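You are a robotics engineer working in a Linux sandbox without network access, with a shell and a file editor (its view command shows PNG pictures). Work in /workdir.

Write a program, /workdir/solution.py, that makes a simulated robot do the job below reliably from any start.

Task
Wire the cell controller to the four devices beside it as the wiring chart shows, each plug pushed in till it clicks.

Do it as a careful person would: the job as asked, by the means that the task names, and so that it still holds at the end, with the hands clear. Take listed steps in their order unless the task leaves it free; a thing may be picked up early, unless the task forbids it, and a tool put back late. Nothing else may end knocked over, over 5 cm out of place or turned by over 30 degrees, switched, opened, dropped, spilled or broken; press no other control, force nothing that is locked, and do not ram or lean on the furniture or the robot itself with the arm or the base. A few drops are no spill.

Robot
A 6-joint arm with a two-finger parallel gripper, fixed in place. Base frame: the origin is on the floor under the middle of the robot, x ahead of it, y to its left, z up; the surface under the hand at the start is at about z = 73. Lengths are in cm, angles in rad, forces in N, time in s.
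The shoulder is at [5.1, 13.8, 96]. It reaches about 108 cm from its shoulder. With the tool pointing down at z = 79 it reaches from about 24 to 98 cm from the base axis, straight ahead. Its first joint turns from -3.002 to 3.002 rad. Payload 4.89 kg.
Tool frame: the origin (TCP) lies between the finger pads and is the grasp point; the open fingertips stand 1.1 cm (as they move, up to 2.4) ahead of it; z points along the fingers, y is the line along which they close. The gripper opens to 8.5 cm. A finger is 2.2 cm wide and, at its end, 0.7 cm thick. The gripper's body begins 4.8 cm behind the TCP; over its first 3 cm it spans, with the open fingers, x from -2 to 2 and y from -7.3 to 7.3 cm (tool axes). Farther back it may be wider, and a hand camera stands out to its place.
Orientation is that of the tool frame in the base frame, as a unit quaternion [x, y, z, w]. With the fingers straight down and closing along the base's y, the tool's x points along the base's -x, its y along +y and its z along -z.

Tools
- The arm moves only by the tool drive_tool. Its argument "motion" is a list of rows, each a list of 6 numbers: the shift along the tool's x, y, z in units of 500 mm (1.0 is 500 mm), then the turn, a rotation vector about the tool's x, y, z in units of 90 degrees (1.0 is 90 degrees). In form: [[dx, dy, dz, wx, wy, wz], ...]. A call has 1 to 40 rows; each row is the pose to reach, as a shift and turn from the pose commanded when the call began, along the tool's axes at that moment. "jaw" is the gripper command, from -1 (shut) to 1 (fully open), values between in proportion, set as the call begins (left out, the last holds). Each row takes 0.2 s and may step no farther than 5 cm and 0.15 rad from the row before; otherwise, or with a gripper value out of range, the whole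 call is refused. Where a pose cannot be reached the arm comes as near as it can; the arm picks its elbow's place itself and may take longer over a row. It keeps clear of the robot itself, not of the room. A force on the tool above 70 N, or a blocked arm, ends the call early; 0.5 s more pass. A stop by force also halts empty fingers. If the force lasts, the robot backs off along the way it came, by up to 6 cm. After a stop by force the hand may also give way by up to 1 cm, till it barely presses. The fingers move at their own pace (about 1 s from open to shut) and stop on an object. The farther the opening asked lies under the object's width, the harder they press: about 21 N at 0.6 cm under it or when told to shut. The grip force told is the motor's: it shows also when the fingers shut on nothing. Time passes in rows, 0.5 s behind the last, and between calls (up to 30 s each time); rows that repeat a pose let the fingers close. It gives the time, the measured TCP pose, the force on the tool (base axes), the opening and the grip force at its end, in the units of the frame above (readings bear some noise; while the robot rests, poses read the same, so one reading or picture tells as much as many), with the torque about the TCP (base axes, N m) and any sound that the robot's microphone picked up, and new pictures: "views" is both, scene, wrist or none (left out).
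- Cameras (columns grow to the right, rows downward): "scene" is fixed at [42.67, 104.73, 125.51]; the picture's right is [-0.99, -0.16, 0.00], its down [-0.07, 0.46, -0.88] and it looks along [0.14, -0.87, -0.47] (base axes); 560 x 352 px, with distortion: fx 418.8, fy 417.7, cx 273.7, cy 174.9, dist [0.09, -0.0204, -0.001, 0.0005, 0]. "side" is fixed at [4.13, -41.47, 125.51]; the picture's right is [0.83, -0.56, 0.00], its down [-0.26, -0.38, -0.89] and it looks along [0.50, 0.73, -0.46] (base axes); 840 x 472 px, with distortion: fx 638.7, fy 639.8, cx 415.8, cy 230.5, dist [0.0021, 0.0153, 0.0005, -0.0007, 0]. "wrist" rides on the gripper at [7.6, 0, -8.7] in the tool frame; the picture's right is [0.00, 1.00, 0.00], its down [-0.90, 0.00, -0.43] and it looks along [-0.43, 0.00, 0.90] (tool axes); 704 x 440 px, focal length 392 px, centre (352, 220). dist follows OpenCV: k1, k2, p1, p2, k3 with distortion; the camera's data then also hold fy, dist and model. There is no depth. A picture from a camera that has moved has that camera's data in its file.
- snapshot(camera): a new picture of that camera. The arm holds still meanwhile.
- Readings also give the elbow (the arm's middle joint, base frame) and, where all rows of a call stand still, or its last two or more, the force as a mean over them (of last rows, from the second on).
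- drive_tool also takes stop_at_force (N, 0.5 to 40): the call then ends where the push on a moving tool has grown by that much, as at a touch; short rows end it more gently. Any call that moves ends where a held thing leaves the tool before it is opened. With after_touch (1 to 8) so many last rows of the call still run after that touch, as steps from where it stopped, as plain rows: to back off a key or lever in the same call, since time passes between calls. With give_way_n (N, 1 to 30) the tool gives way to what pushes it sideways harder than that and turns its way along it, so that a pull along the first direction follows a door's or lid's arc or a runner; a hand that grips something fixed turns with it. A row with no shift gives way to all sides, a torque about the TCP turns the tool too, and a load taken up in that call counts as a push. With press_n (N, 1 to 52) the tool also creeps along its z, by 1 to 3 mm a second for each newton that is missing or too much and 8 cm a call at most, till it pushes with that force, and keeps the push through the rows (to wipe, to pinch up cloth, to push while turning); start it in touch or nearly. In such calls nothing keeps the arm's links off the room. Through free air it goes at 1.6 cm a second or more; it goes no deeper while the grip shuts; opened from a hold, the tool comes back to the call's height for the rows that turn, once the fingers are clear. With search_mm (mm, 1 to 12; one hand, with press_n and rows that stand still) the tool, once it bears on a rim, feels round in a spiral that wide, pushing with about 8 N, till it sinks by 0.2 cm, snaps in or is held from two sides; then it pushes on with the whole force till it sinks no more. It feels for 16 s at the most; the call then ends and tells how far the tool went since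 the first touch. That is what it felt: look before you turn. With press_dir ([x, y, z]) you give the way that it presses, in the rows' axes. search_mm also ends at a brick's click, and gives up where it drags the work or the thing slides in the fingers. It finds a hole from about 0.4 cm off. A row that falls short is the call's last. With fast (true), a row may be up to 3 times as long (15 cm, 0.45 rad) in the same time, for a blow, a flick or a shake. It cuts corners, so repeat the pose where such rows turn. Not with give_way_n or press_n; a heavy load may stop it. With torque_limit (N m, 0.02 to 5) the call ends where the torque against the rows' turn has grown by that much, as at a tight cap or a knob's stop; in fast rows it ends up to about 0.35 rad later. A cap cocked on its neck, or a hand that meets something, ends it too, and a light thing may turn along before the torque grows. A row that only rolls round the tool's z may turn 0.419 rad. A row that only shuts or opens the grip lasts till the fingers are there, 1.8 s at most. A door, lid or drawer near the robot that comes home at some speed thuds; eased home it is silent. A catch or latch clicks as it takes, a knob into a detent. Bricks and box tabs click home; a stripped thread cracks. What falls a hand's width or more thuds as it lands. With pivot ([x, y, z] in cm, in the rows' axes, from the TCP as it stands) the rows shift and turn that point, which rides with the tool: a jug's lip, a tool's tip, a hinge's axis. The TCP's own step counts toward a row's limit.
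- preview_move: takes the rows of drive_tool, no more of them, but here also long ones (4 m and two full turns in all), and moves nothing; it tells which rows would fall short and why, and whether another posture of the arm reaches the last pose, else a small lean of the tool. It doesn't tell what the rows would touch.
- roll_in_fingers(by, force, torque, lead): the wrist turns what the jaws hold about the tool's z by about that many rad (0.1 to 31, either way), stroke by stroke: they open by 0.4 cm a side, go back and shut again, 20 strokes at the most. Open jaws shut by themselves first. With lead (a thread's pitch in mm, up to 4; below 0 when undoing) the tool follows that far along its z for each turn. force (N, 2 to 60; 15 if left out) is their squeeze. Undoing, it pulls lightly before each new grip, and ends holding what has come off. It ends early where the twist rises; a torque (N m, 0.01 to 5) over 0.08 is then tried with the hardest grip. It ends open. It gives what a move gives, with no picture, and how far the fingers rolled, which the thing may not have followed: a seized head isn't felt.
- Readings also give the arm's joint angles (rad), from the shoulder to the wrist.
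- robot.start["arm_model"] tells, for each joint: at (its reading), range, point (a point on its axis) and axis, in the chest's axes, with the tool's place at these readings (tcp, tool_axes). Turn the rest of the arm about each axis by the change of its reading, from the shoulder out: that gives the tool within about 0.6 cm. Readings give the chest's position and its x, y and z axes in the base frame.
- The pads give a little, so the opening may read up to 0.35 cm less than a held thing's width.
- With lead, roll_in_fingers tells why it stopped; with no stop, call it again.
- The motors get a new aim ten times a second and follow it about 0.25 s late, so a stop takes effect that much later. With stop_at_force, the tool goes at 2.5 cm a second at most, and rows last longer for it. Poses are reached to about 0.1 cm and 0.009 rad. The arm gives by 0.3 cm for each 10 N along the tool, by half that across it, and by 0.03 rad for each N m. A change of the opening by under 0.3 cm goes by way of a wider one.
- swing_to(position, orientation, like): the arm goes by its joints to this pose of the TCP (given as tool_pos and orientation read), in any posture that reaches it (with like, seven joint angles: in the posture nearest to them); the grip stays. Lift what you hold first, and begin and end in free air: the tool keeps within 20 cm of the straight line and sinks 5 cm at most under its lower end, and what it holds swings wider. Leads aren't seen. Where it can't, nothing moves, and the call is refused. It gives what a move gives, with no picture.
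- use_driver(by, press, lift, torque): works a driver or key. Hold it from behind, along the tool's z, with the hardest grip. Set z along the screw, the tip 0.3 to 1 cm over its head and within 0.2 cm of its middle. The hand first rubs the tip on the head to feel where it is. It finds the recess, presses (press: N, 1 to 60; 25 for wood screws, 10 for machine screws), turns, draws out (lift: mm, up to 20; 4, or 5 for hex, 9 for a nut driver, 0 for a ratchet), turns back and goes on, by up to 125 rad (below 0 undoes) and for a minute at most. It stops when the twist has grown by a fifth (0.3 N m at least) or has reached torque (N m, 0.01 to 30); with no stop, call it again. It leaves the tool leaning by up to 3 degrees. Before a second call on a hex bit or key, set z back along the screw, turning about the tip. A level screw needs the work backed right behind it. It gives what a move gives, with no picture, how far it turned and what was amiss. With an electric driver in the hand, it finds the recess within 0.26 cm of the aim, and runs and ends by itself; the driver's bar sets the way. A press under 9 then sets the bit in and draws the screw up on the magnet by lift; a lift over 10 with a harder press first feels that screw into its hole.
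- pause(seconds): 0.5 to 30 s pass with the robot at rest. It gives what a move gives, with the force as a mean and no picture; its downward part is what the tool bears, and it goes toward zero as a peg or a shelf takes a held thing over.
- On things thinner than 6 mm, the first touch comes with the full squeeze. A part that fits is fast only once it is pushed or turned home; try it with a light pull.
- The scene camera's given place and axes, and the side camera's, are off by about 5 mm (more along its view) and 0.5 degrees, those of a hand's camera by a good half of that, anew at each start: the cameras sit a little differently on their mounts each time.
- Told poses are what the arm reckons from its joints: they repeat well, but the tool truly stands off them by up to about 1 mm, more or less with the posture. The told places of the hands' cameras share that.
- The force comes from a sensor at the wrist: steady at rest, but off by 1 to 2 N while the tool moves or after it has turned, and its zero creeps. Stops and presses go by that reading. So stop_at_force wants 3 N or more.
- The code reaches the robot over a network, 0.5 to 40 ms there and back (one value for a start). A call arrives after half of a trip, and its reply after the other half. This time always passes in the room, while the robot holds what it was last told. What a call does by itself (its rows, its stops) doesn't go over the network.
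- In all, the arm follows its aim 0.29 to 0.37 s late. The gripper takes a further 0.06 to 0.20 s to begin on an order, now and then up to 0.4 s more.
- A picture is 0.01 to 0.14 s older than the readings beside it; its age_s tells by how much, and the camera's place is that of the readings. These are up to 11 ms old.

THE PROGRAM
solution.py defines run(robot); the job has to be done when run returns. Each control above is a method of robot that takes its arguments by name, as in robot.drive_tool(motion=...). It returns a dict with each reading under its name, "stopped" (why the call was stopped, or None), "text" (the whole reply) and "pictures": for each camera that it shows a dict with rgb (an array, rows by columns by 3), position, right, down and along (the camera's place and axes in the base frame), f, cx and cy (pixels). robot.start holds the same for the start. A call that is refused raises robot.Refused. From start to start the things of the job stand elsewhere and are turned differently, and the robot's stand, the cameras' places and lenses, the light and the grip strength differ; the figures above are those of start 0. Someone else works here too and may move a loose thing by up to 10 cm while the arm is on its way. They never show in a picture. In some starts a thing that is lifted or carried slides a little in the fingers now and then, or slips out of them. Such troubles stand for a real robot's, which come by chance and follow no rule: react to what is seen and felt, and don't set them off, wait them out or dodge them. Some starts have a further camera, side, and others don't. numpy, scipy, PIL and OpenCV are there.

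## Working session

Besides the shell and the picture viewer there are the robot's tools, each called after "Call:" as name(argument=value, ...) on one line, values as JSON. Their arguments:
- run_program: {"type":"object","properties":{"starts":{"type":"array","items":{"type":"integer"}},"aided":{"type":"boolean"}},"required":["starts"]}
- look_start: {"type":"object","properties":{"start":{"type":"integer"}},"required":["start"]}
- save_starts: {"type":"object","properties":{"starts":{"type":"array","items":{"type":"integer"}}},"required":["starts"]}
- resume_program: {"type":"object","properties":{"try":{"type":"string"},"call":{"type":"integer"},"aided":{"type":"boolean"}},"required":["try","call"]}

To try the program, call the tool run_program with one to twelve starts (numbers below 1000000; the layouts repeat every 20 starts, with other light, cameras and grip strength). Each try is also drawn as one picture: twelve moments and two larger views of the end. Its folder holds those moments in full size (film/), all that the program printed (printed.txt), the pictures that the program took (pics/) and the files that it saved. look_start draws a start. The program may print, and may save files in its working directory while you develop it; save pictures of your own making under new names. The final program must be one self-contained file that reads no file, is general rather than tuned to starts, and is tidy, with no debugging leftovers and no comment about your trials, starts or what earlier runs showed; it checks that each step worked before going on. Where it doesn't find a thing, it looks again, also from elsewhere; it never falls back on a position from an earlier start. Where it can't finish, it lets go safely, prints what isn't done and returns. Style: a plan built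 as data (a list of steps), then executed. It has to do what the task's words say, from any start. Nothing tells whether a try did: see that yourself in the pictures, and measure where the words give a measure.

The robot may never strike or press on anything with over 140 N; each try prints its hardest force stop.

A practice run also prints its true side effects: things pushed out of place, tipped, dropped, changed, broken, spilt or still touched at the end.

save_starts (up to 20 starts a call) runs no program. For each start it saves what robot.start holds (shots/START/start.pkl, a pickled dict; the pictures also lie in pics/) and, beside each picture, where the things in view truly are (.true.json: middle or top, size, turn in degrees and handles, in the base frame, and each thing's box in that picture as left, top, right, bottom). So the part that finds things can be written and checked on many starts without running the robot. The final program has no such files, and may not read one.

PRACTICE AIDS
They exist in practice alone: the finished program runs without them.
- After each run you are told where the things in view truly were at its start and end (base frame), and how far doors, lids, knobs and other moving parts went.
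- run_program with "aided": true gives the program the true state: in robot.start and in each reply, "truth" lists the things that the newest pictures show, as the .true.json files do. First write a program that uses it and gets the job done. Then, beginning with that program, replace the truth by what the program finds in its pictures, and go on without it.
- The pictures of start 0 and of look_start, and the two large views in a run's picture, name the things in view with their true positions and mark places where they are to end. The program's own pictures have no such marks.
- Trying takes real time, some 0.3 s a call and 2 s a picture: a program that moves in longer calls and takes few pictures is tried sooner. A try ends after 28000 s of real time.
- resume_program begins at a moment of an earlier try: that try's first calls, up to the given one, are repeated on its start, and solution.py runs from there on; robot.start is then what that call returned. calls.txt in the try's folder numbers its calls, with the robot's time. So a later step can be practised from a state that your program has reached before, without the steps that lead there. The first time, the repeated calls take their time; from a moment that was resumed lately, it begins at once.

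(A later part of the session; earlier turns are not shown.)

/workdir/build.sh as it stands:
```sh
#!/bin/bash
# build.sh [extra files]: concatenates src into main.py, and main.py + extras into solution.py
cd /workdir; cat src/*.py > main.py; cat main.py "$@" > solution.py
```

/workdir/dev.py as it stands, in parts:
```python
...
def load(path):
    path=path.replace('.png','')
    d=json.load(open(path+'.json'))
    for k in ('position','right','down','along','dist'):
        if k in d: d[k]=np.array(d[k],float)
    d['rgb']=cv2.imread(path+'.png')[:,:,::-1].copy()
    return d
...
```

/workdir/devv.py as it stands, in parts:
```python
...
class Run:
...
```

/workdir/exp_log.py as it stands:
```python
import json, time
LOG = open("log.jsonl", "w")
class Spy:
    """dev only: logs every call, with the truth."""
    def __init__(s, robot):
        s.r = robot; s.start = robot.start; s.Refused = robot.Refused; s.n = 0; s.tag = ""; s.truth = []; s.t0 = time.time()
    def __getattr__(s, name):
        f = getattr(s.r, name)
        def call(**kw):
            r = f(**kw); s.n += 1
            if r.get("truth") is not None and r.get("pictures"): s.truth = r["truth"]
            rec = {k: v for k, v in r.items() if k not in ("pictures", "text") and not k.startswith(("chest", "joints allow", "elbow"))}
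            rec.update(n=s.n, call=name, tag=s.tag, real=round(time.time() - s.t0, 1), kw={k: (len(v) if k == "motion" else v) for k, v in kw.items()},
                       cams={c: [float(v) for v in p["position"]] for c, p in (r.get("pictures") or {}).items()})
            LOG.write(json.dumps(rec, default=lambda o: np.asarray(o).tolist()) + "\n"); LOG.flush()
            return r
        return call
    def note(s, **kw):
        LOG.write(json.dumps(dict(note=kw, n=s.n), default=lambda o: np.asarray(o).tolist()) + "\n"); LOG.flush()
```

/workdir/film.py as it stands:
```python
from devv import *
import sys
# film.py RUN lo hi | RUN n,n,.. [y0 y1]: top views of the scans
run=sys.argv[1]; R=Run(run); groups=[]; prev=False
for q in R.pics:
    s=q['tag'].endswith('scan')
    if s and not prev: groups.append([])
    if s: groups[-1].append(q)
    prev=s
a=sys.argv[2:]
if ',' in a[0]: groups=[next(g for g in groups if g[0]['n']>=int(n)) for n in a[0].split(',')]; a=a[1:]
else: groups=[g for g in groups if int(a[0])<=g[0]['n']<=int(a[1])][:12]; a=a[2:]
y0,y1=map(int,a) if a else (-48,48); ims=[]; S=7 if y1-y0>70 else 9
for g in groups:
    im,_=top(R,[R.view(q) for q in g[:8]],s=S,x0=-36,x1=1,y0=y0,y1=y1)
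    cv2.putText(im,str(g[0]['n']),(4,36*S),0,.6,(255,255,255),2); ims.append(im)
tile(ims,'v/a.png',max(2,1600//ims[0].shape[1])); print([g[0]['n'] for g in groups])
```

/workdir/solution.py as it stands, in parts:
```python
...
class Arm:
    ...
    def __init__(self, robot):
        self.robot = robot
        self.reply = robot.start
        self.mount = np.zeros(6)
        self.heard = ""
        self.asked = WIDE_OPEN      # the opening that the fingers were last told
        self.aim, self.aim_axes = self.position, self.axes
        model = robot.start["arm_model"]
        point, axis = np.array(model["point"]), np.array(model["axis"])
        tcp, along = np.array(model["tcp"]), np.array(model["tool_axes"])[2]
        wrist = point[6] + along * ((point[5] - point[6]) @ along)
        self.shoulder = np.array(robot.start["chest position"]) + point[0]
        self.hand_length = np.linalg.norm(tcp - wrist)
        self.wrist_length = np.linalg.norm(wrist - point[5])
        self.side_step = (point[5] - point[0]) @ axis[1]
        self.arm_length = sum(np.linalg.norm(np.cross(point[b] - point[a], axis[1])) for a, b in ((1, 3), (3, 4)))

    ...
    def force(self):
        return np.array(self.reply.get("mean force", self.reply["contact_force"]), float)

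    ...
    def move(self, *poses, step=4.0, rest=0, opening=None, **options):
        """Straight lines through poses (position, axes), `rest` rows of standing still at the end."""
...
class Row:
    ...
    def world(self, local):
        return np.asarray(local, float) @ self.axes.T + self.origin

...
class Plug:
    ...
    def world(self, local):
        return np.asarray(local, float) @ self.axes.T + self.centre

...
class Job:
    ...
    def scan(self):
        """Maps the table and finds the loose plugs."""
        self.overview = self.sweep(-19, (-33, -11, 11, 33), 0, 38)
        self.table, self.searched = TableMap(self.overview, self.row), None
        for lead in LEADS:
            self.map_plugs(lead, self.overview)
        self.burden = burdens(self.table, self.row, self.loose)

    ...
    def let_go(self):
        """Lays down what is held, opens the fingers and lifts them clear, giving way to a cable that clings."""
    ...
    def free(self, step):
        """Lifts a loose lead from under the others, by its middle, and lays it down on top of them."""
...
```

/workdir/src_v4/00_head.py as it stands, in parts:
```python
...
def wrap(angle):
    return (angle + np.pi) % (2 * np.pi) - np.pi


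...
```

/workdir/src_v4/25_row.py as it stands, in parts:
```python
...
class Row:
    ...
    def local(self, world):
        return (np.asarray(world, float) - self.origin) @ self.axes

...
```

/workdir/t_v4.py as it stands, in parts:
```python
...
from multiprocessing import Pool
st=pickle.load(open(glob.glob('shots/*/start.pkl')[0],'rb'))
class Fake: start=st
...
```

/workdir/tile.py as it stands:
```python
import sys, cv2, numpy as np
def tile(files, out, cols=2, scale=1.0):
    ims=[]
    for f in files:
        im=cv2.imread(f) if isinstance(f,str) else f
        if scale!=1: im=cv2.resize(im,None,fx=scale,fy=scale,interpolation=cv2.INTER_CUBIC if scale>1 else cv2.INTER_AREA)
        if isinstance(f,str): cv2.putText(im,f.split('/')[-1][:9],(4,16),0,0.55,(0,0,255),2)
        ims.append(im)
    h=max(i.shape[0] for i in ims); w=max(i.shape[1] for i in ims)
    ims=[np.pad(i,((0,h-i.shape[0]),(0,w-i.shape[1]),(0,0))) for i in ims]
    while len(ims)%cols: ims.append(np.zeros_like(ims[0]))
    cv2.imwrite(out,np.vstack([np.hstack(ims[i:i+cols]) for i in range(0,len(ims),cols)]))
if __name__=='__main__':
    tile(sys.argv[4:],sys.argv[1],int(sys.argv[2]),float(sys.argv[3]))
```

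View /workdir/v/a.png

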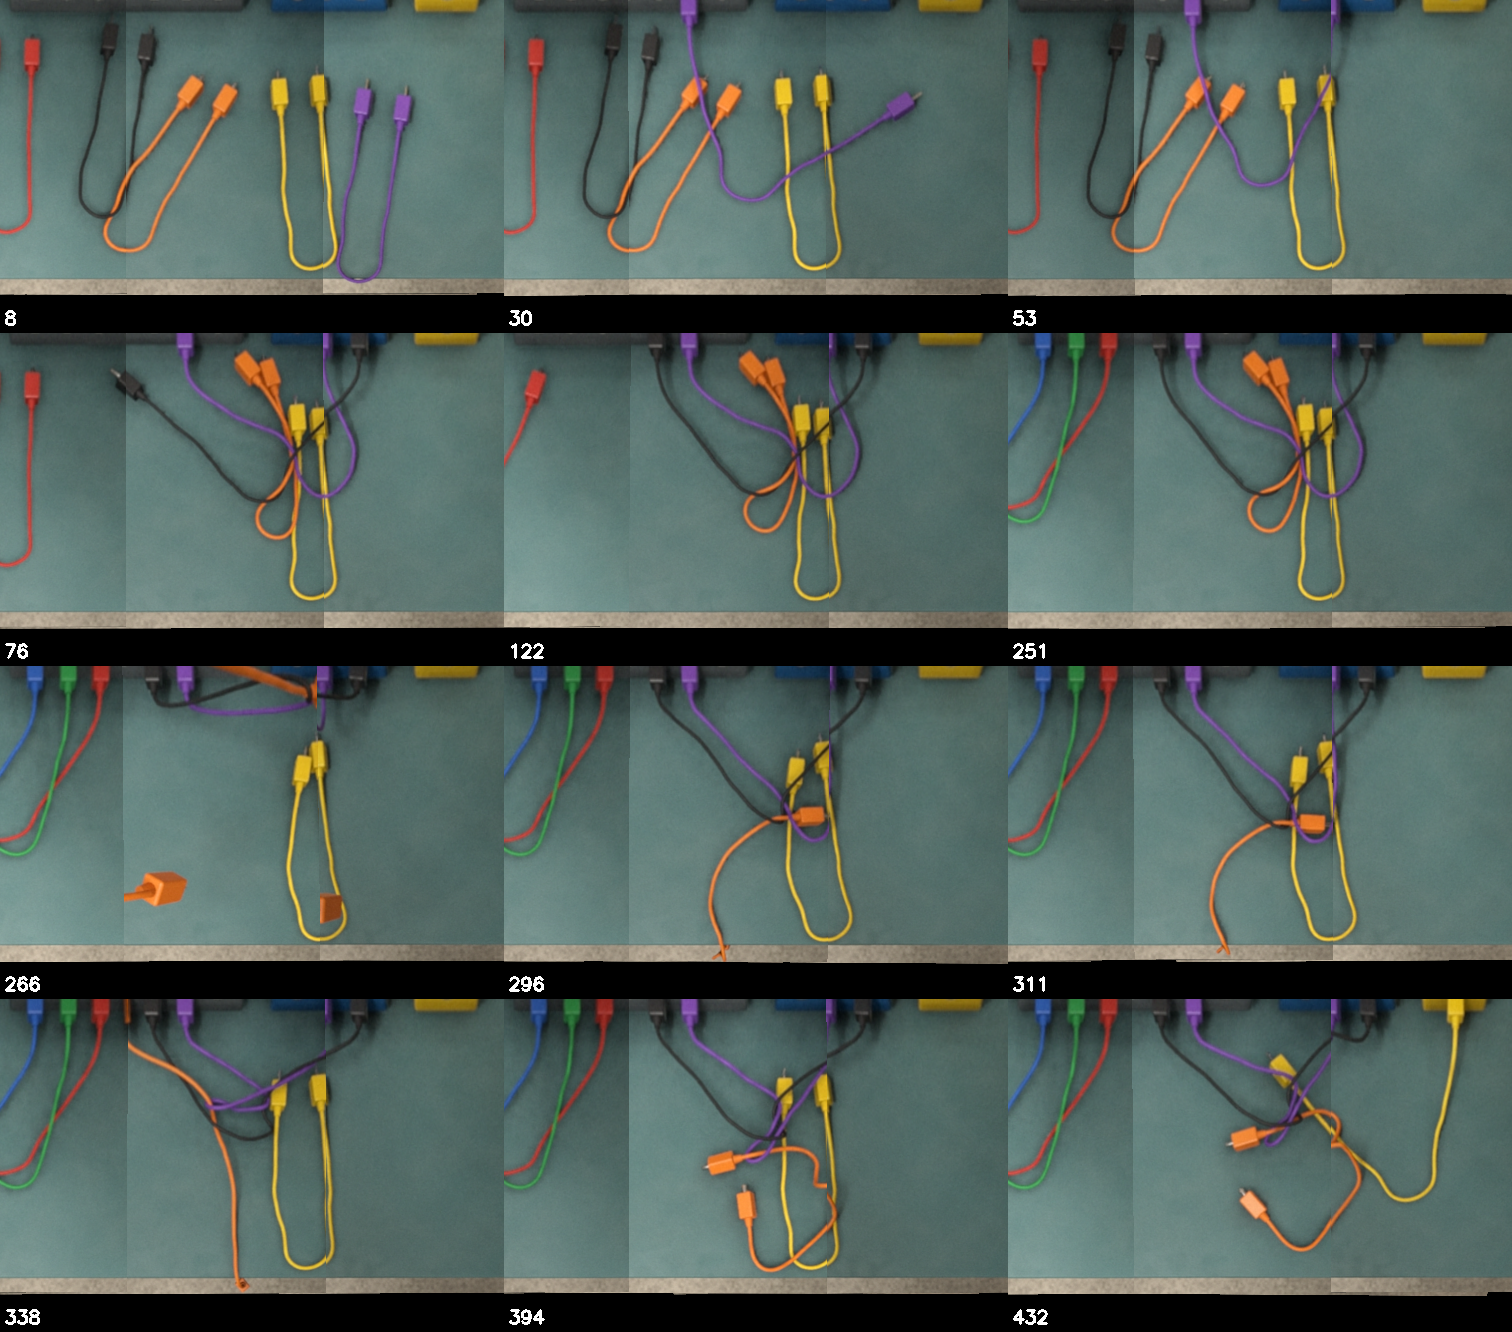

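```bash
cd /workdir; sed -n 1,18p runs/014_start88/steps.txt; echo; sed -n 1,22p runs/014_start91/steps.txt; echo;  sed -n 1,20p runs/014_start95/steps.txt; python film.py 014_start88 0,25,50,70,95,120,140,167,240,270,294,398 -26 38; cp v/a.png v/b.png; python film.py 014_start91 0,25,50,70,95,111,136,160,180,205,260,286 -10 46
```

```text
14 blue DATA -13.8,21.8,0.7 2 m0.99 wire t14 L[0. 0. 0.] c0.0 
36 blue 1 -12.9,17.5,0.7 -55 m0.99 wire t14 L[0. 0. 0.] c0.0 
55 free red
   at [-29.4   8.9   0. ] yaw 82 c1.4 L[0. 0. 0.] -> [-29.  25.] from [-10.  15.  25.]
75 red 3 -14.1,11.7,1.0 -32 m0.99 wire t14 L[0. 0. 0.] c1.8 
97 red POWER -9.6,20.6,0.7 21 m0.99 wire t14 L[0. 0. 0.] c0.2 pinned
117 free green
   at [-26.3  31.1   0. ] yaw 76 c1.4 L[0. 0. 0.] -> [-32.  14.] from [-15.   0.  25.]
137 green DATA -14.7,5.5,0.7 -41 m0.99 wire t14 L[0. 0. 0.] c0.0 
159 green 2 -19.5,-0.8,0.7 -75 m0.99 wire t14 L[0. 0. 0.] c0.0 
167 ! the green lead is caught
177 green 2 -19.6,-0.8,0.7 -78 m0.98 wire t26 L[0. 0. 0.] c1.7 
185 ! the green lead is caught
195 green 2 -19.6,-0.8,0.7 -80 m0.99 wire t14 L[-1.4  0.   0. ] c1.8 
205 ! the green lead is caught
215 green 2 -19.7,0.5,0.7 -82 m0.98 wire t14 L[0. 0. 0.] c0.4 
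223 ! the green lead is caught
230 unplug green

14 red POWER -6.6,13.1,0.7 4 m0.99 wire t14 L[0. 0. 0.] c0.0 
36 red 3 -4.4,9.4,0.7 -22 m0.99 wire t14 L[0. 0. 0.] c0.0 
59 green 2 -4.0,31.0,0.7 25 m0.99 wire t14 L[0. 0. 0.] c0.0 
82 green DATA -6.4,33.1,0.7 58 m0.99 wire t14 L[0. 0. 0.] c0.0 pinned
102 free blue
   at [-24.5  12.4   0. ] yaw -34 c1.5 L[0. 0. 0.] -> [-32.  34.] from [-12.  27.  25.]
111 ! the blue lead is caught
120 blue DATA -21.5,13.9,0.7 -96 m0.98 wire t26 L[0. 0. 0.] c1.8 
136 ! the blue plug did not click into code reader DATA
149 blue DATA -23.4,19.3,0.7 -0 m0.99 wire t14 L[0. 0. 0.] c0.0 pinned
169 search blue
175 unplug blue
191 blue 1 -10.4,32.8,0.7 -19 m0.97 wire t14 L[0. 0. 0.] c0.0 
205 ! the blue plug did not click into controller 1
218 blue 1 -13.1,33.6,0.9 1 m0.98 wire t14 L[0. 0. 0.] c0.0 pinned
233 ! the blue plug did not click into controller 1
243 free blue
   at [-30.   24.5   0. ] yaw 29 c3.9 L[0. 0. 0.] -> [-31.  26.] from [-7. 26. 28.]
264 blue DATA -10.7,26.6,0.7 -6 m0.99 wire t14 L[0. 0. 0.] c0.0 
286 ! the blue plug is not where it was
293 ! the blue plug is not where it was
300 ! the blue plug is not where it was

14 yellow SIGNAL -3.3,-17.3,0.7 -19 m0.99 wire t14 L[0. 0. 0.] c0.0 
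40 yellow 7 -2.5,-13.6,0.7 9 m0.99 wire t14 L[0. 0. 0.] c0.0 
63 black VENT -4.1,-4.0,0.7 13 m0.98 wire t14 L[0. 0. 0.] c0.0 pinned
86 black 5 -5.2,-0.7,0.7 50 m0.99 wire t14 L[0. 0. 0.] c0.0 pinned
109 red POWER -2.2,11.0,0.7 -18 m0.99 wire t22 L[0. 0. 0.] c0.7 
133 red 3 -3.6,6.9,0.7 -25 m0.99 wire t14 L[0. 0. 0.] c0.0 
156 green 2 -8.6,30.1,0.7 35 m0.99 wire t14 L[0. 0. 0.] c0.0 
178 green DATA -11.2,33.5,0.7 54 m0.99 wire t14 L[0. 0. 0.] c0.0 
197 free blue
   at [-27.5  14.5   0. ] yaw 84 c1.3 L[0. 0. 0.] -> [-31.  36.] from [-13.  26.  25.]
206 ! the blue lead is caught
212 search blue
225 blue DATA -18.0,9.6,1.0 -175 m0.98 shift t6 L[0. 0. 0.] c8.1 pinned
242 ! the blue plug is not where it was
246 free blue
   at [-6.5  3.1  0.6] yaw -12 c9.5 L[-0.1 -0.4  1.4] -> [-30.  25.] from [-5. 16. 31.]
256 ! the fingers shut to 0.00 cm at the blue lead
265 blue DATA -22.5,9.6,0.9 -154 m0.98 shift t6 L[0. 0. 0.] c7.2 pinned
282 blue DATA -17.1,13.3,1.2 -139 m0.98 shift t6 L[0. 0. 0.] c8.5 pinned
286 ! the fingers shut to 2.07 cm at the blue lead
[8, 30, 52, 91, 114, 131, 153, 171, 257, 280, 298, 401]
[8, 30, 53, 76, 99, 114, 143, 166, 185, 212, 280, 287]
```

View /workdir/v/b.png

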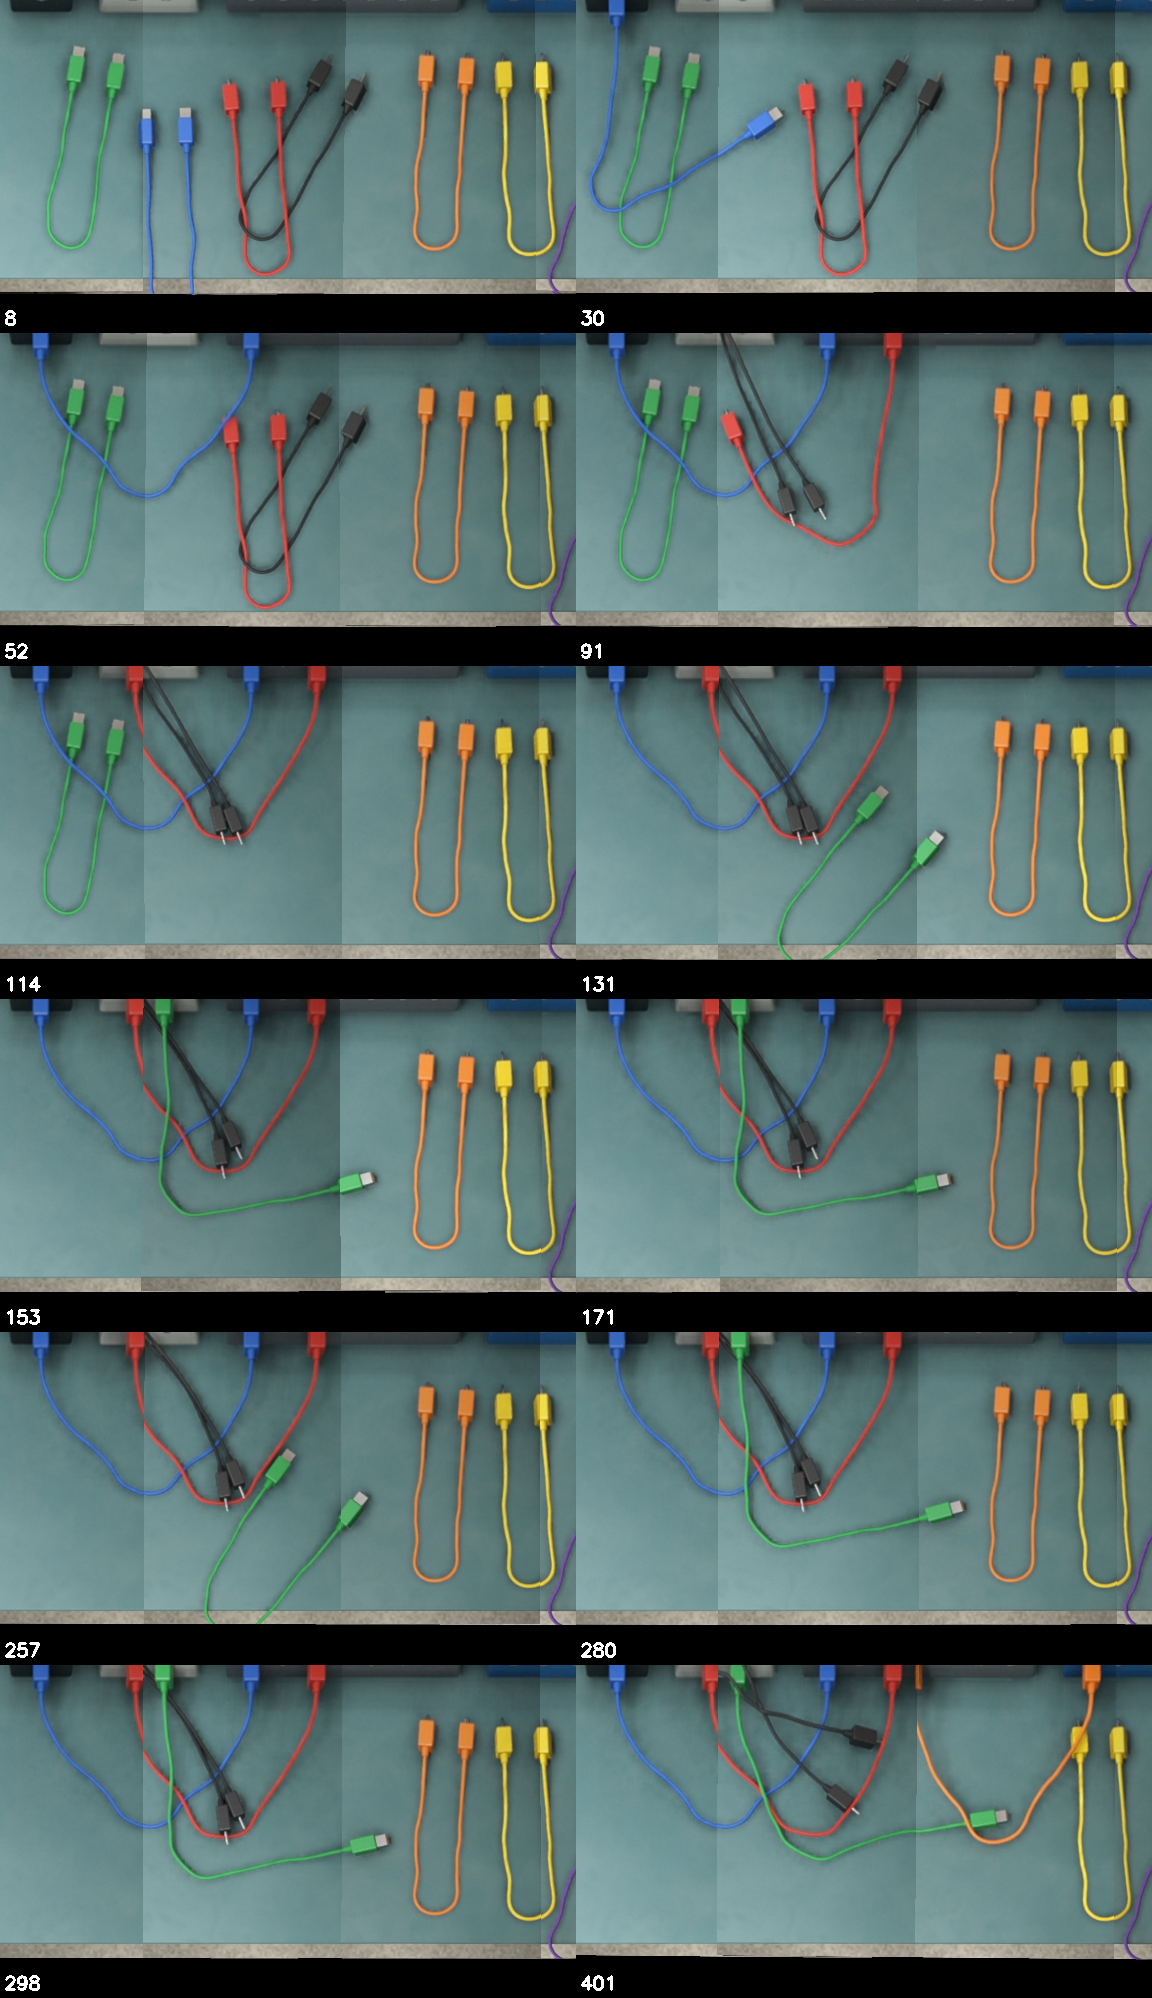

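View /workdir/v/a.png

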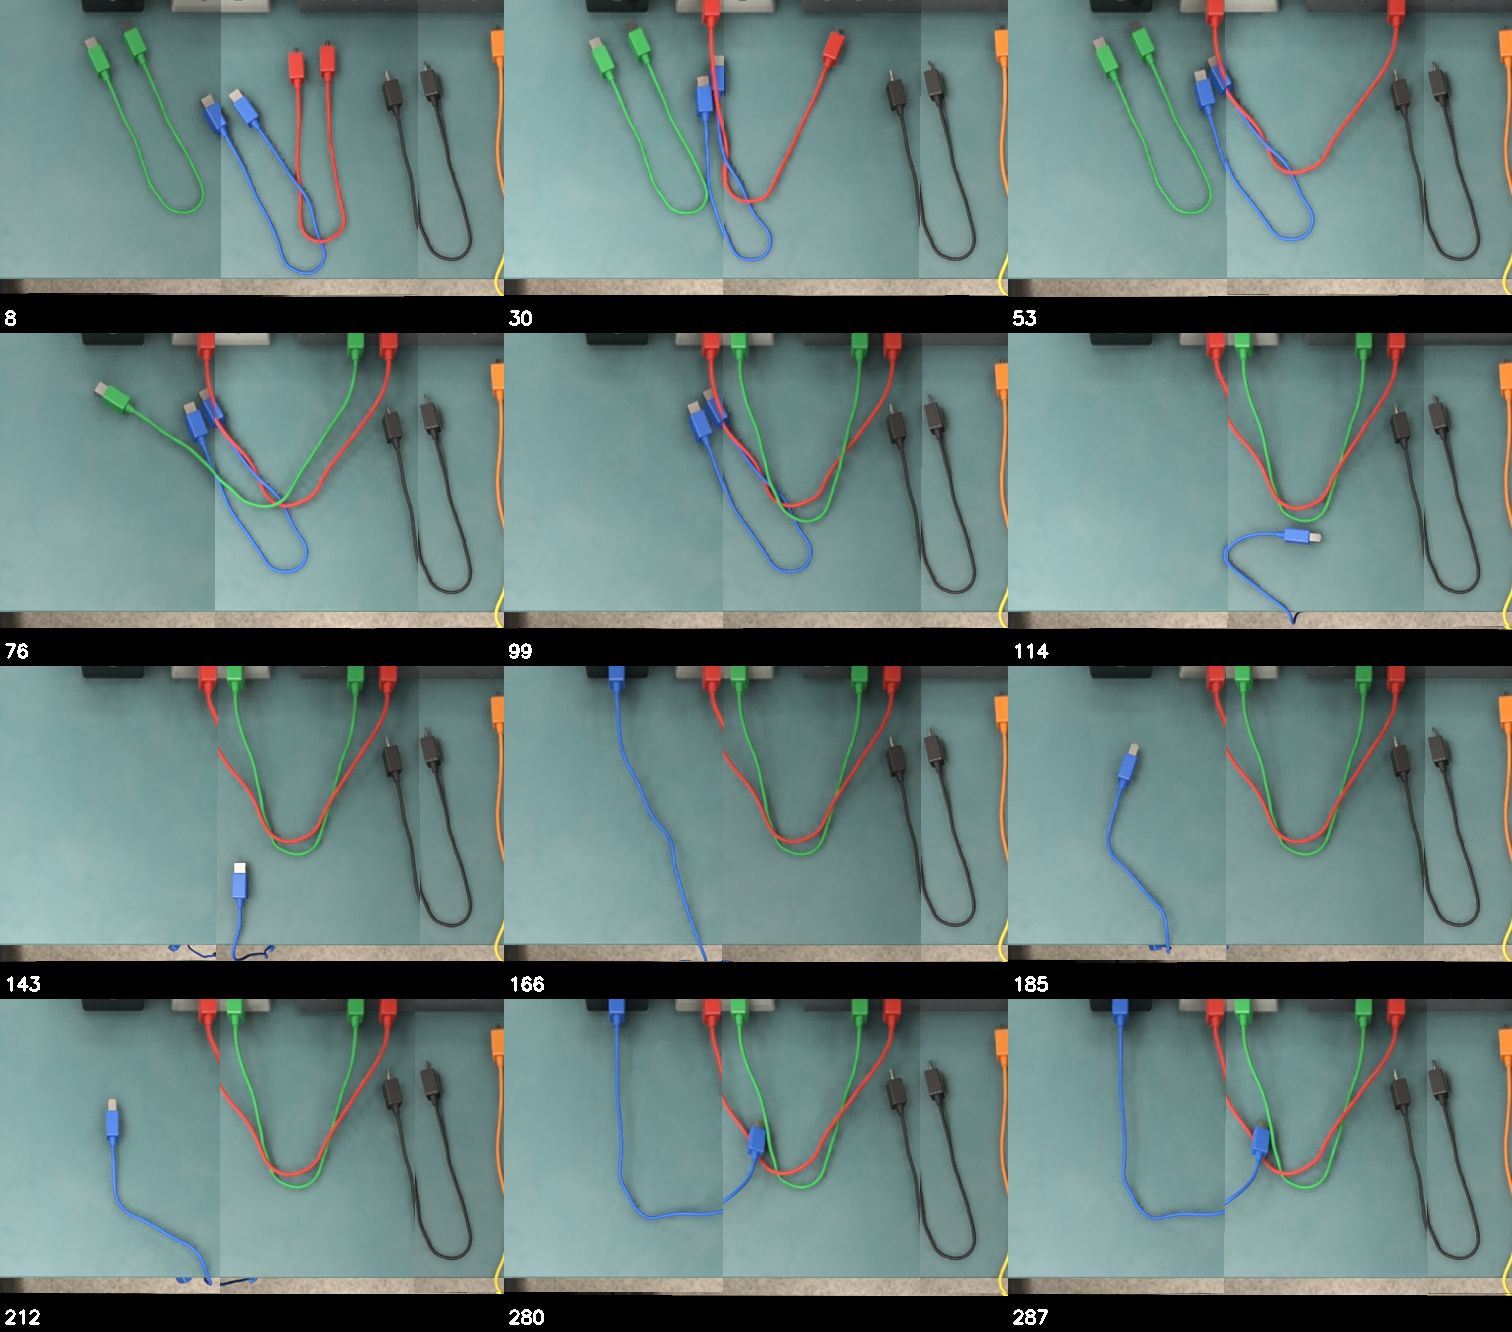

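```bash
cd /workdir && cat > lg.py <<'E'
from devv import *
import sys
for a in sys.argv[1:]:
    run,lo,hi=a.split(':'); R=Run(run if '_' in run else glob.glob(f'runs/*_start{run}')[-1][5:]); print(a)
    for r in R.recs:
        if 'tool_pos' in r and int(lo)<=r['n']<=int(hi):
            A=Rot.from_quat(r['orientation']).as_matrix()
            print(' ',r['n'],r['tag'].split()[-1],R.row.local(r['tool_pos']).round(1),'yaw',round(np.degrees(M.wrap(np.arctan2(-A[0,1],A[1,1])-R.row.yaw))),'F',np.round(r['contact_force'],1),r['grip_width'],'t',r['t'],r.get('heard') or '',str(r.get('stopped') or '')[8:50],r['kw'].get('motion'))
E
python lg.py 88:164:167 88:395:398 91:109:111 95:204:206 82:261:266 82:287:290 88:62:67
```

```text
88:164:167
  164 take [-19.8   0.1   2.8] yaw -75 F [ 0.1 -0.3  0.2] 1.6 t 451.0   2
  165 carry [-19.8   0.    8.1] yaw -75 F [ 0.4 -0.1 -0.8] 1.6 t 453.8   3
  166 carry [-9.3  6.6  8.1] yaw -2 F [ 1.1  1.4 -6. ] 1.6 t 459.8  in row 11: the force on the tool changed b 11
  167 carry [-19.8   0.1   2.8] yaw -75 F [-1.3 -1.3  6.2] 1.6 t 467.5   28
88:395:398
  395 free [-4.6 17.7  2.7] yaw 41 F [-0.3 -0.5  0.3] 0.3 t 1087.1   2
  396 free [-3.6 18.6 41.4] yaw 40 F [-1.   0.4 -0.6] 0.3 t 1103.5   20
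  397 free [-4.2  1.9 41.4] yaw -21 F [-1.1 -1.   5.3] 0.3 t 1111.2  in row 10: the force on the tool changed b 26
  398 free [-4.6 17.3  4. ] yaw 39 F [-0.8 -0.4 -4.5] 0.3 t 1128.5  in row 28: the force on the tool changed b 28
91:109:111
  109 free [-24.4  12.4   2.5] yaw -34 F [ 0.3 -0.1 -0.1] 0.29 t 268.1   2
  110 free [-24.3  12.4  31. ] yaw -34 F [ 2.2  0.7 -2.5] 0.29 t 280.5  in row 17: the force on the tool changed b 17
  111 free [-24.6  12.2   3. ] yaw -34 F [-0.5  0.4  0.4] 0.29 t 292.4 thud  19
95:204:206
  204 free [-27.5  14.4   2.3] yaw 84 F [ 0.5 -0.6  0.7] 0.31 t 487.2   2
  205 free [-27.4  14.4  30.3] yaw 84 F [ 3.  -0.4 -3.3] 0.31 t 499.4  in row 16: the force on the tool changed b 17
  206 free [-27.6  14.6   3. ] yaw 84 F [-0.8  0.   0.3] 0.31 t 511.1   19
82:261:266
  261 free [-20.4 -13.9   2.5] yaw 57 F [ 0.6 -0.7  0.3] 0.32 t 643.5   2
  262 free [-20.5 -14.   31.3] yaw 58 F [ 2.  -0.2 -3.7] 0.32 t 656.0  in row 16: the force on the tool changed b 18
  263 free [-20.5 -13.9   3. ] yaw 58 F [ 0.5 -0.6  0.2] 0.32 t 668.0   19
  264 let_go [-20.5 -13.9   3. ] yaw 57 F [0.2 0.  0.3] 1.21 t 669.2   2
  265 let_go [-20.6 -13.9  10. ] yaw 57 F [-0.4  0.  -0.5] 1.24 t 672.6   5
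  266 scan [-21.5 -32.8  27.6] yaw 0 F [  4.6  10.7 -10.7] 8.52 t 675.4   11
82:287:290
  287 take [-15.7 -19.6   3.1] yaw -74 F [0.6 0.1 0.9] 1.68 t 728.3   2
  288 take [-16.6 -18.9   3.3] yaw -74 F [ 3.  -1.5 -0.1] 1.68 t 729.4   2
  289 carry [-15.4 -22.4   7.9] yaw -74 F [ 2.   2.7 -0.6] 1.68 t 732.9  in row 4: the force on the tool changed by 4
  290 carry [-16.7 -19.1   3.3] yaw -74 F [ 3.8 -1.5  0.1] 1.68 t 735.9   6
88:62:67
  62 free [-29.4   8.9   2.4] yaw 82 F [-0.1 -0.1  0.1] 0.3 t 153.1   2
  63 free [-29.4   9.   33.7] yaw 82 F [ 0.4  0.  -1.3] 0.3 t 166.3   17
  64 free [-10.5  14.7  33.8] yaw 60 F [-0.4 -0.7  1.2] 0.3 t 175.7   14
  65 free [-27.1  24.2   4.4] yaw 60 F [-0.1 -0.8  1.9] 0.3 t 184.0   38
  66 free [-28.4  24.9   2.9] yaw 60 F [-0.2 -0.2 -0.4] 0.3 t 185.4   3
  67 let_go [-28.4  24.9   2.9] yaw 60 F [-0.2  0.4 -0.1] 1.25 t 186.7   2
```

```bash
cd /workdir
cat > mkres.py <<'E'
from devv import *
import sys,pickle
# mkres.py EXP.py RUN:CALL ... : solution.py for resume_program; EXP defines go(job, info)
st=pickle.load(open(glob.glob('shots/*/start.pkl')[0],'rb')); S=[]
for a in sys.argv[2:]:
    run,n=a.split(':'); n=int(n); R=Run(run); r=[r for r in R.recs if r['n']==n and 'tool_pos' in r][0]
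    notes=[q['note'] for q in R.recs if 'note' in q and q['n']<=n]; last=lambda k:([q[k] for q in notes if k in q] or [None])[-1]
    S.append(dict(name=a,pos=r['tool_pos'],row=[R.row.origin.tolist(),R.row.yaw,R.row.offsets],mount=R.mount.tolist(),seated=last('seated') or [],lift=last('lift'),way=last('way'),lead=r['tag'].split()[0]))
model={k:np.asarray(v).tolist() for k,v in st['arm_model'].items()}
os.system('./build.sh exp_log.py exp_dev.py')
open('solution.py','a').write(f'''
STATES={S!r}
{open(sys.argv[1]).read()}
def run(robot):
    spy=Spy(robot); spy.start={{**robot.start,"arm_model":{model!r},"chest position":{np.asarray(st["chest position"]).tolist()!r}}}
    info=min(STATES,key=lambda s:np.linalg.norm(np.subtract(s["pos"],robot.start["tool_pos"])))
    job=Job(spy); job.row=Row(np.array(info["row"][0]),*info["row"][1:]); job.arm.mount=np.array(info["mount"]); job.seated=set(map(tuple,info["seated"]))
    spy.note(row=info["row"],mount=info["mount"])
    try: go(job,info)
    except Exception: traceback.print_exc(file=__import__("sys").stdout)
    print("END real", round(time.time() - spy.t0), "calls", spy.n, dict(CNT))
''')
E
cat > e_rel.py <<'E'
def go(job, info):
    arm, row = job.arm, job.row; arm.asked = 0
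    x, y, _ = row.local(arm.aim); axes = arm.aim_axes; hang = 22
    def at(x, y, z): return row.world([x, y, z + 2.4]), axes
    def tell(t, ok): print(t, ok, row.local(arm.position).round(1), arm.force.round(1), arm.opening, arm.heard); arm.move(rest=2, views="both")
    for k, (px, py) in enumerate(((x, y), (5, y), (-8, y + 20), (-8, y - 20), (x, y))):
        top = 2.8 + np.sqrt((hang + 22) ** 2 - (px ** 2 + (py - y) ** 2))
        if k:
            z = row.local(arm.aim)[2] - 2.4
            tell("side", arm.move(at(px, py, min(z, 30)), step=2, stop_at_force=5))
        ok = arm.move(at(px, py, top), step=2, stop_at_force=4); tell("up", ok)
        if ok: break
    arm.move(at(-7, y, 34), at(-7, y, 23), at(-14, y, 13.5), at(-27, y, 2), at(-28.5, y, .5), step=1.5)
    job.let_go(); job.scan()
E
python mkres.py e_rel.py 014_start91:109 014_start95:204 014_start82:261; sed -n 107,111p runs/014_start91/calls.txt | cut -c1-120
```

```text
107 264.2 s drive_tool
108 266.4 s drive_tool
109 268.1 s drive_tool
110 280.5 s drive_tool
111 292.4 s drive_toolTraceback (most recent call last):
  File "/workdir/mkres.py", line 10, in <module>
    os.system('./build.sh exp_log.py exp_dev.py')
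    ^^
NameError: name 'os' is not defined. Did you forget to import 'os'?
```

Call:
resume_program(try="014_start91", call=109)

```text
start 91: the program ran to its end; ended at 308 s after 11 calls; force stops 0; side effects: none; picture: runs/015_start91/film.png
truly, at the start (base frame, cm): blue lead middle [54.9, 40.4, 73.4]; blue plug middle [64.5, 47.7, 73.7], turned -60.0 degrees; blue plug middle [65.2, 44.2, 73.7], turned -55.0 degrees; green lead middle [61.4, 53.8, 73.3]; green plug middle [70.8, 60.6, 73.7], turned -65.0 degrees; green plug middle [72.7, 56.6, 73.7], turned -65.0 degrees; red lead middle [59.0, 36.3, 73.4]; red plug middle [69.9, 38.6, 73.7], turned -87.0 degrees; red plug middle [70.7, 35.2, 73.7], turned -89.0 degrees; orange lead middle [61.5, 12.6, 73.4]; orange plug middle [72.4, 16.1, 73.7], turned -86.0 degrees; orange plug middle [72.7, 11.7, 73.7], turned -86.0 degrees; black lead middle [56.6, 23.2, 73.3]; black plug middle [67.2, 28.0, 73.7], turned -77.0 degrees; black plug middle [68.2, 23.8, 73.7], turned -77.0 degrees; purple lead middle [51.5, -2.1, 73.3]
truly, at the end (base frame, cm): blue lead middle [57.8, 42.9, 73.4]; blue plug middle [66.4, 49.5, 73.7], turned -71.0 degrees; blue plug middle [68.6, 47.9, 73.7], turned -56.0 degrees; green lead middle [64.2, 38.4, 74.6]; green plug middle [75.3, 44.8, 75.8], turned -90.0 degrees; green plug middle [75.3, 32.3, 75.8], turned -90.0 degrees; red lead middle [65.1, 38.9, 74.4]; red plug middle [75.1, 49.2, 75.8], turned -90.0 degrees; red plug middle [75.1, 28.9, 75.8], turned -89.0 degrees; orange lead middle [61.5, 12.6, 73.4]; orange plug middle [72.4, 16.1, 73.7], turned -86.0 degrees; orange plug middle [72.7, 11.7, 73.7], turned -86.0 degrees; black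 lead middle [56.6, 23.2, 73.3]; black plug middle [67.2, 28.0, 73.7], turned -77.0 degrees; black plug middle [68.2, 23.8, 73.7], turned -77.0 degrees; purple lead middle [51.5, -2.1, 73.3]
11 ! the controller and the devices were not found
not done: the blue lead in code reader DATA
not done: the blue lead in controller 1
not done: the green lead in controller 2
not done: the red lead in controller 3
not done: the orange lead in controller 4
not done: the black lead in controller 5
not done: the purple lead in controller 6
not done: the yellow lead in controller 7
not done: the yellow lead in door monitor SIGNAL
not done: the green lead in shaker driver DATA
not done: the red lead in shaker driver POWER
not done: the purple lead in valve block CLAMP
not done: the orange lead in valve block POWER
not done: the black lead in valve block VENT
END real 28 calls 11 {}
```

Call:
resume_program(try="014_start95", call=204)

```text
start 95: the program ran to its end; ended at 526 s after 11 calls; force stops 0; side effects: none; picture: runs/016_start95/film.png
truly, at the start (base frame, cm): blue lead middle [42.6, 46.1, 73.4]; blue plug middle [55.3, 47.4, 73.7], turned -87.0 degrees; blue plug middle [52.5, 43.4, 73.7], turned -85.0 degrees; green lead middle [42.4, 50.9, 73.4]; green plug middle [50.5, 59.3, 73.7], turned -55.0 degrees; green plug middle [53.1, 55.7, 73.7], turned -55.0 degrees; red lead middle [47.9, 38.0, 73.3]; red plug middle [59.3, 36.5, 73.7], turned -109.0 degrees; red plug middle [57.9, 32.3, 73.7], turned -109.0 degrees; orange lead middle [39.3, 20.8, 73.4]; orange plug middle [50.7, 18.8, 73.7], turned -111.0 degrees; orange plug middle [49.0, 14.5, 73.7], turned -111.0 degrees; black lead middle [46.0, 21.6, 73.9]; black plug middle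 [56.7, 25.9, 73.7], turned -78.0 degrees; black plug middle [57.6, 21.6, 73.7], turned -78.0 degrees; purple lead middle [34.6, -2.9, 73.3]
truly, at the end (base frame, cm): blue lead middle [41.7, 41.1, 73.5]; blue plug middle [53.1, 45.5, 73.7], turned -68.0 degrees; blue plug middle [52.0, 43.2, 73.7], turned -71.0 degrees; green lead middle [49.3, 39.3, 74.6]; green plug middle [60.3, 44.8, 75.8], turned -90.0 degrees; green plug middle [60.3, 32.3, 75.8], turned -90.0 degrees; red lead middle [50.0, 38.9, 74.5]; red plug middle [60.1, 49.2, 75.8], turned -90.0 degrees; red plug middle [60.1, 28.9, 75.8], turned -90.0 degrees; orange lead middle [40.7, 15.5, 73.3]; orange plug middle [52.3, 17.8, 73.7], turned -95.0 degrees; orange plug middle [50.0, 6.7, 73.8], turned -131.0 degrees; black lead middle [50.4, 10.6, 75.0]; black plug middle [60.3, 22.1, 75.8], turned -90.0 degrees; black plug middle [60.3, -0.8, 75.8], turned -90.0 degrees; purple lead middle [35.4, -2.1, 73.3]
11 ! the controller and the devices were not found
not done: the blue lead in code reader DATA
not done: the blue lead in controller 1
not done: the green lead in controller 2
not done: the red lead in controller 3
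not done: the orange lead in controller 4
not done: the black lead in controller 5
not done: the purple lead in controller 6
not done: the yellow lead in controller 7
not done: the yellow lead in door monitor SIGNAL
not done: the green lead in shaker driver DATA
not done: the red lead in shaker driver POWER
not done: the purple lead in valve block CLAMP
not done: the orange lead in valve block POWER
not done: the black lead in valve block VENT
END real 29 calls 11 {}
```

Call:
resume_program(try="014_start82", call=261)

```text
start 82: the program ran to its end; ended at 681 s after 11 calls; force stops 0; side effects: none; picture: runs/017_start82/film.png
truly, at the start (base frame, cm): blue lead middle [49.8, 38.2, 73.3]; blue plug middle [61.5, 38.4, 73.7], turned -100.0 degrees; blue plug middle [60.7, 34.0, 73.7], turned -100.0 degrees; green lead middle [48.7, 51.0, 73.3]; green plug middle [60.0, 48.1, 73.7], turned -115.0 degrees; green plug middle [58.1, 44.1, 73.7], turned -115.0 degrees; red lead middle [55.1, 28.6, 73.3]; red plug middle [66.5, 30.4, 73.7], turned -92.0 degrees; red plug middle [66.3, 26.0, 73.7], turned -92.0 degrees; orange lead middle [52.3, 12.5, 73.4]; orange plug middle [62.3, 8.3, 73.7], turned -127.0 degrees; orange plug middle [61.3, 4.6, 73.7], turned -122.0 degrees; black lead middle [56.5, 17.3, 73.4]; black plug middle [68.3, 17.4, 73.7], turned -97.0 degrees; black plug middle [67.2, 13.2, 73.7], turned -100.0 degrees; purple lead middle [49.5, -11.1, 73.3]
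truly, at the end (base frame, cm): blue lead middle [60.5, 37.3, 74.6]; blue plug middle [70.3, 49.0, 75.8], turned -90.0 degrees; blue plug middle [70.3, 25.7, 75.8], turned -90.0 degrees; green lead middle [59.2, 28.3, 74.4]; green plug middle [70.3, 34.8, 75.8], turned -90.0 degrees; green plug middle [70.3, 22.3, 75.8], turned -89.0 degrees; red lead middle [60.0, 29.2, 74.3]; red plug middle [70.1, 39.2, 75.8], turned -90.0 degrees; red plug middle [70.1, 18.9, 75.8], turned -91.0 degrees; orange lead middle [57.9, -1.0, 73.5]; orange plug middle [68.5, 1.6, 73.8], turned -54.0 degrees; orange plug middle [67.6, -0.9, 73.7], turned -74.0 degrees; black lead middle [60.6, 1.2, 74.9]; black plug middle [70.3, 12.1, 75.8], turned -90.0 degrees; black plug middle [70.3, -10.8, 75.8], turned -91.0 degrees; purple lead middle [61.0, -2.5, 74.5]
11 ! the controller and the devices were not found
not done: the blue lead in code reader DATA
not done: the blue lead in controller 1
not done: the green lead in controller 2
not done: the red lead in controller 3
not done: the orange lead in controller 4
not done: the black lead in controller 5
not done: the purple lead in controller 6
not done: the yellow lead in controller 7
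not done: the yellow lead in door monitor SIGNAL
not done: the green lead in shaker driver DATA
not done: the red lead in shaker driver POWER
not done: the purple lead in valve block CLAMP
not done: the orange lead in valve block POWER
not done: the black lead in valve block VENT
END real 28 calls 11 {}
```

```bash
cd /workdir && sed -i 's/^import sys,pickle/import sys,pickle,os/' mkres.py && python mkres.py e_rel.py 014_start91:109 014_start95:204 014_start82:261 && python -c "import ast;ast.parse(open('solution.py').read())" && tail -3 solution.py
```

```text
    try: go(job,info)
    except Exception: traceback.print_exc(file=__import__("sys").stdout)
    print("END real", round(time.time() - spy.t0), "calls", spy.n, dict(CNT))
```

Call:
resume_program(try="014_start91", call=109)

```text
start 91: the program ran to its end; ended at 322 s after 13 calls; force stops 0; side effects: none; picture: runs/018_start91/film.png
truly, at the start (base frame, cm): blue lead middle [54.9, 40.4, 73.4]; blue plug middle [64.5, 47.7, 73.7], turned -60.0 degrees; blue plug middle [65.2, 44.2, 73.7], turned -55.0 degrees; green lead middle [61.4, 53.8, 73.3]; green plug middle [70.8, 60.6, 73.7], turned -65.0 degrees; green plug middle [72.7, 56.6, 73.7], turned -65.0 degrees; red lead middle [59.0, 36.3, 73.4]; red plug middle [69.9, 38.6, 73.7], turned -87.0 degrees; red plug middle [70.7, 35.2, 73.7], turned -89.0 degrees; orange lead middle [61.5, 12.6, 73.4]; orange plug middle [72.4, 16.1, 73.7], turned -86.0 degrees; orange plug middle [72.7, 11.7, 73.7], turned -86.0 degrees; black lead middle [56.6, 23.2, 73.3]; black plug middle [67.2, 28.0, 73.7], turned -77.0 degrees; black plug middle [68.2, 23.8, 73.7], turned -77.0 degrees; purple lead middle [51.5, -2.1, 73.3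]
truly, at the end (base frame, cm): blue lead middle [54.3, 39.2, 73.6]; blue plug middle [64.9, 37.4, 73.7], turned -104.0 degrees; blue plug middle [66.2, 39.8, 73.8], turned -84.0 degrees; green lead middle [64.3, 38.6, 74.4]; green plug middle [75.3, 44.8, 75.8], turned -90.0 degrees; green plug middle [75.3, 32.3, 75.8], turned -90.0 degrees; red lead middle [65.0, 39.1, 74.9]; red plug middle [75.1, 49.2, 75.9], turned -89.0 degrees; red plug middle [75.1, 28.9, 75.8], turned -91.0 degrees; orange lead middle [61.5, 12.6, 73.4]; orange plug middle [72.4, 16.1, 73.7], turned -86.0 degrees; orange plug middle [72.7, 11.7, 73.7], turned -86.0 degrees; black lead middle [56.6, 23.2, 73.3]; black plug middle [67.2, 28.0, 73.7], turned -77.0 degrees; black plug middle [68.2, 23.8, 73.7], turned -77.0 degrees; purple lead middle [51.5, -2.1, 73.3]
up False [-24.2  12.4  30. ] [ 1.5  0.5 -2.2] 0.29  
side True [ 4.9 12.3 29.9] [-0.9 -0.1 -1. ] 0.29    
up True [ 4.8 12.3 35.5] [ 0.3  0.3 -0.3] 0.29      
END real 110 calls 13 {}
```

Call:
resume_program(try="014_start95", call=204)

```text
start 95: the program ran to its end; ended at 550 s after 14 calls; force stops 0; side effects: none; picture: runs/019_start95/film.png
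truly, at the start (base frame, cm): blue lead middle [42.6, 46.1, 73.4]; blue plug middle [55.3, 47.4, 73.7], turned -87.0 degrees; blue plug middle [52.5, 43.4, 73.7], turned -85.0 degrees; green lead middle [42.4, 50.9, 73.4]; green plug middle [50.5, 59.3, 73.7], turned -55.0 degrees; green plug middle [53.1, 55.7, 73.7], turned -55.0 degrees; red lead middle [47.9, 38.0, 73.3]; red plug middle [59.3, 36.5, 73.7], turned -109.0 degrees; red plug middle [57.9, 32.3, 73.7], turned -109.0 degrees; orange lead middle [39.3, 20.8, 73.4]; orange plug middle [50.7, 18.8, 73.7], turned -111.0 degrees; orange plug middle [49.0, 14.5, 73.7], turned -111.0 degrees; black lead middle [46.0, 21.6, 73.9]; black plug middle [56.7, 25.9, 73.7], turned -78.0 degrees; black plug middle [57.6, 21.6, 73.7], turned -78.0 degrees; purple lead middle [34.6, -2.9, 73.3]
truly, at the end (base frame, cm): blue lead middle [41.3, 38.9, 73.6]; blue plug middle [53.1, 40.2, 73.7], turned -88.0 degrees; blue plug middle [52.4, 37.1, 73.7], turned -86.0 degrees; green lead middle [49.2, 38.8, 74.7]; green plug middle [60.3, 44.8, 75.9], turned -90.0 degrees; green plug middle [60.3, 32.3, 75.8], turned -90.0 degrees; red lead middle [50.0, 39.1, 74.4]; red plug middle [60.1, 49.2, 75.8], turned -90.0 degrees; red plug middle [60.1, 28.9, 75.8], turned -90.0 degrees; orange lead middle [40.7, 15.5, 73.3]; orange plug middle [52.3, 17.8, 73.7], turned -95.0 degrees; orange plug middle [50.0, 6.7, 73.8], turned -131.0 degrees; black lead middle [50.4, 10.6, 75.0]; black plug middle [60.3, 22.1, 75.8], turned -90.0 degrees; black plug middle [60.3, -0.8, 75.8], turned -90.0 degrees; purple lead middle [35.4, -2.1, 73.3]
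up False [-27.3  14.4  29.8] [ 1.3 -0.2 -2.6] 0.31  
side True [ 5.  14.4 29.8] [-0.6 -0.3 -0.6] 0.31    
up True [ 5.  14.4 48.9] [ 1.4 -0.3 -0.5] 0.31      
END real 109 calls 14 {}
```

Call:
resume_program(try="014_start82", call=261)

```text
start 82: the program ran to its end; ended at 714 s after 18 calls; force stops 0; side effects: none; picture: runs/020_start82/film.png
truly, at the start (base frame, cm): blue lead middle [49.8, 38.2, 73.3]; blue plug middle [61.5, 38.4, 73.7], turned -100.0 degrees; blue plug middle [60.7, 34.0, 73.7], turned -100.0 degrees; green lead middle [48.7, 51.0, 73.3]; green plug middle [60.0, 48.1, 73.7], turned -115.0 degrees; green plug middle [58.1, 44.1, 73.7], turned -115.0 degrees; red lead middle [55.1, 28.6, 73.3]; red plug middle [66.5, 30.4, 73.7], turned -92.0 degrees; red plug middle [66.3, 26.0, 73.7], turned -92.0 degrees; orange lead middle [52.3, 12.5, 73.4]; orange plug middle [62.3, 8.3, 73.7], turned -127.0 degrees; orange plug middle [61.3, 4.6, 73.7], turned -122.0 degrees; black lead middle [56.5, 17.3, 73.4]; black plug middle [68.3, 17.4, 73.7], turned -97.0 degrees; black plug middle [67.2, 13.2, 73.7], turned -100.0 degrees; purple lead middle [49.5, -11.1, 73.3]
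truly, at the end (base frame, cm): blue lead middle [60.5, 37.3, 74.6]; blue plug middle [70.3, 49.0, 75.8], turned -90.0 degrees; blue plug middle [70.3, 25.7, 75.8], turned -90.0 degrees; green lead middle [59.2, 28.3, 74.4]; green plug middle [70.3, 34.8, 75.8], turned -90.0 degrees; green plug middle [70.3, 22.3, 75.8], turned -89.0 degrees; red lead middle [60.0, 29.2, 74.3]; red plug middle [70.1, 39.2, 75.8], turned -90.0 degrees; red plug middle [70.1, 18.9, 75.8], turned -91.0 degrees; orange lead middle [50.9, -0.2, 73.8]; orange plug middle [63.5, -0.2, 73.8], turned -89.0 degrees; orange plug middle [60.7, -1.5, 73.8], turned -89.0 degrees; black lead middle [61.3, 1.0, 75.5]; black plug middle [70.3, 12.1, 75.8], turned -90.0 degrees; black plug middle [70.3, -10.8, 75.8], turned -90.0 degrees; purple lead middle [59.6, -0.4, 74.7]
up False [-20.4 -14.   29.7] [ 0.8  0.  -2.6] 0.32  
side True [  5.  -13.8  29.7] [-0.6  0.3 -0.7] 0.32    
up False [  4.9 -13.9  32.8] [-0.5 -0.5 -3.4] 0.32      
side True [-8.   6.  32.4] [ 0.  -0.3 -0.3] 0.32        
up True [-8.   6.2 43.5] [ 0.   0.3 -0.8] 0.32          
END real 224 calls 18 {}
```

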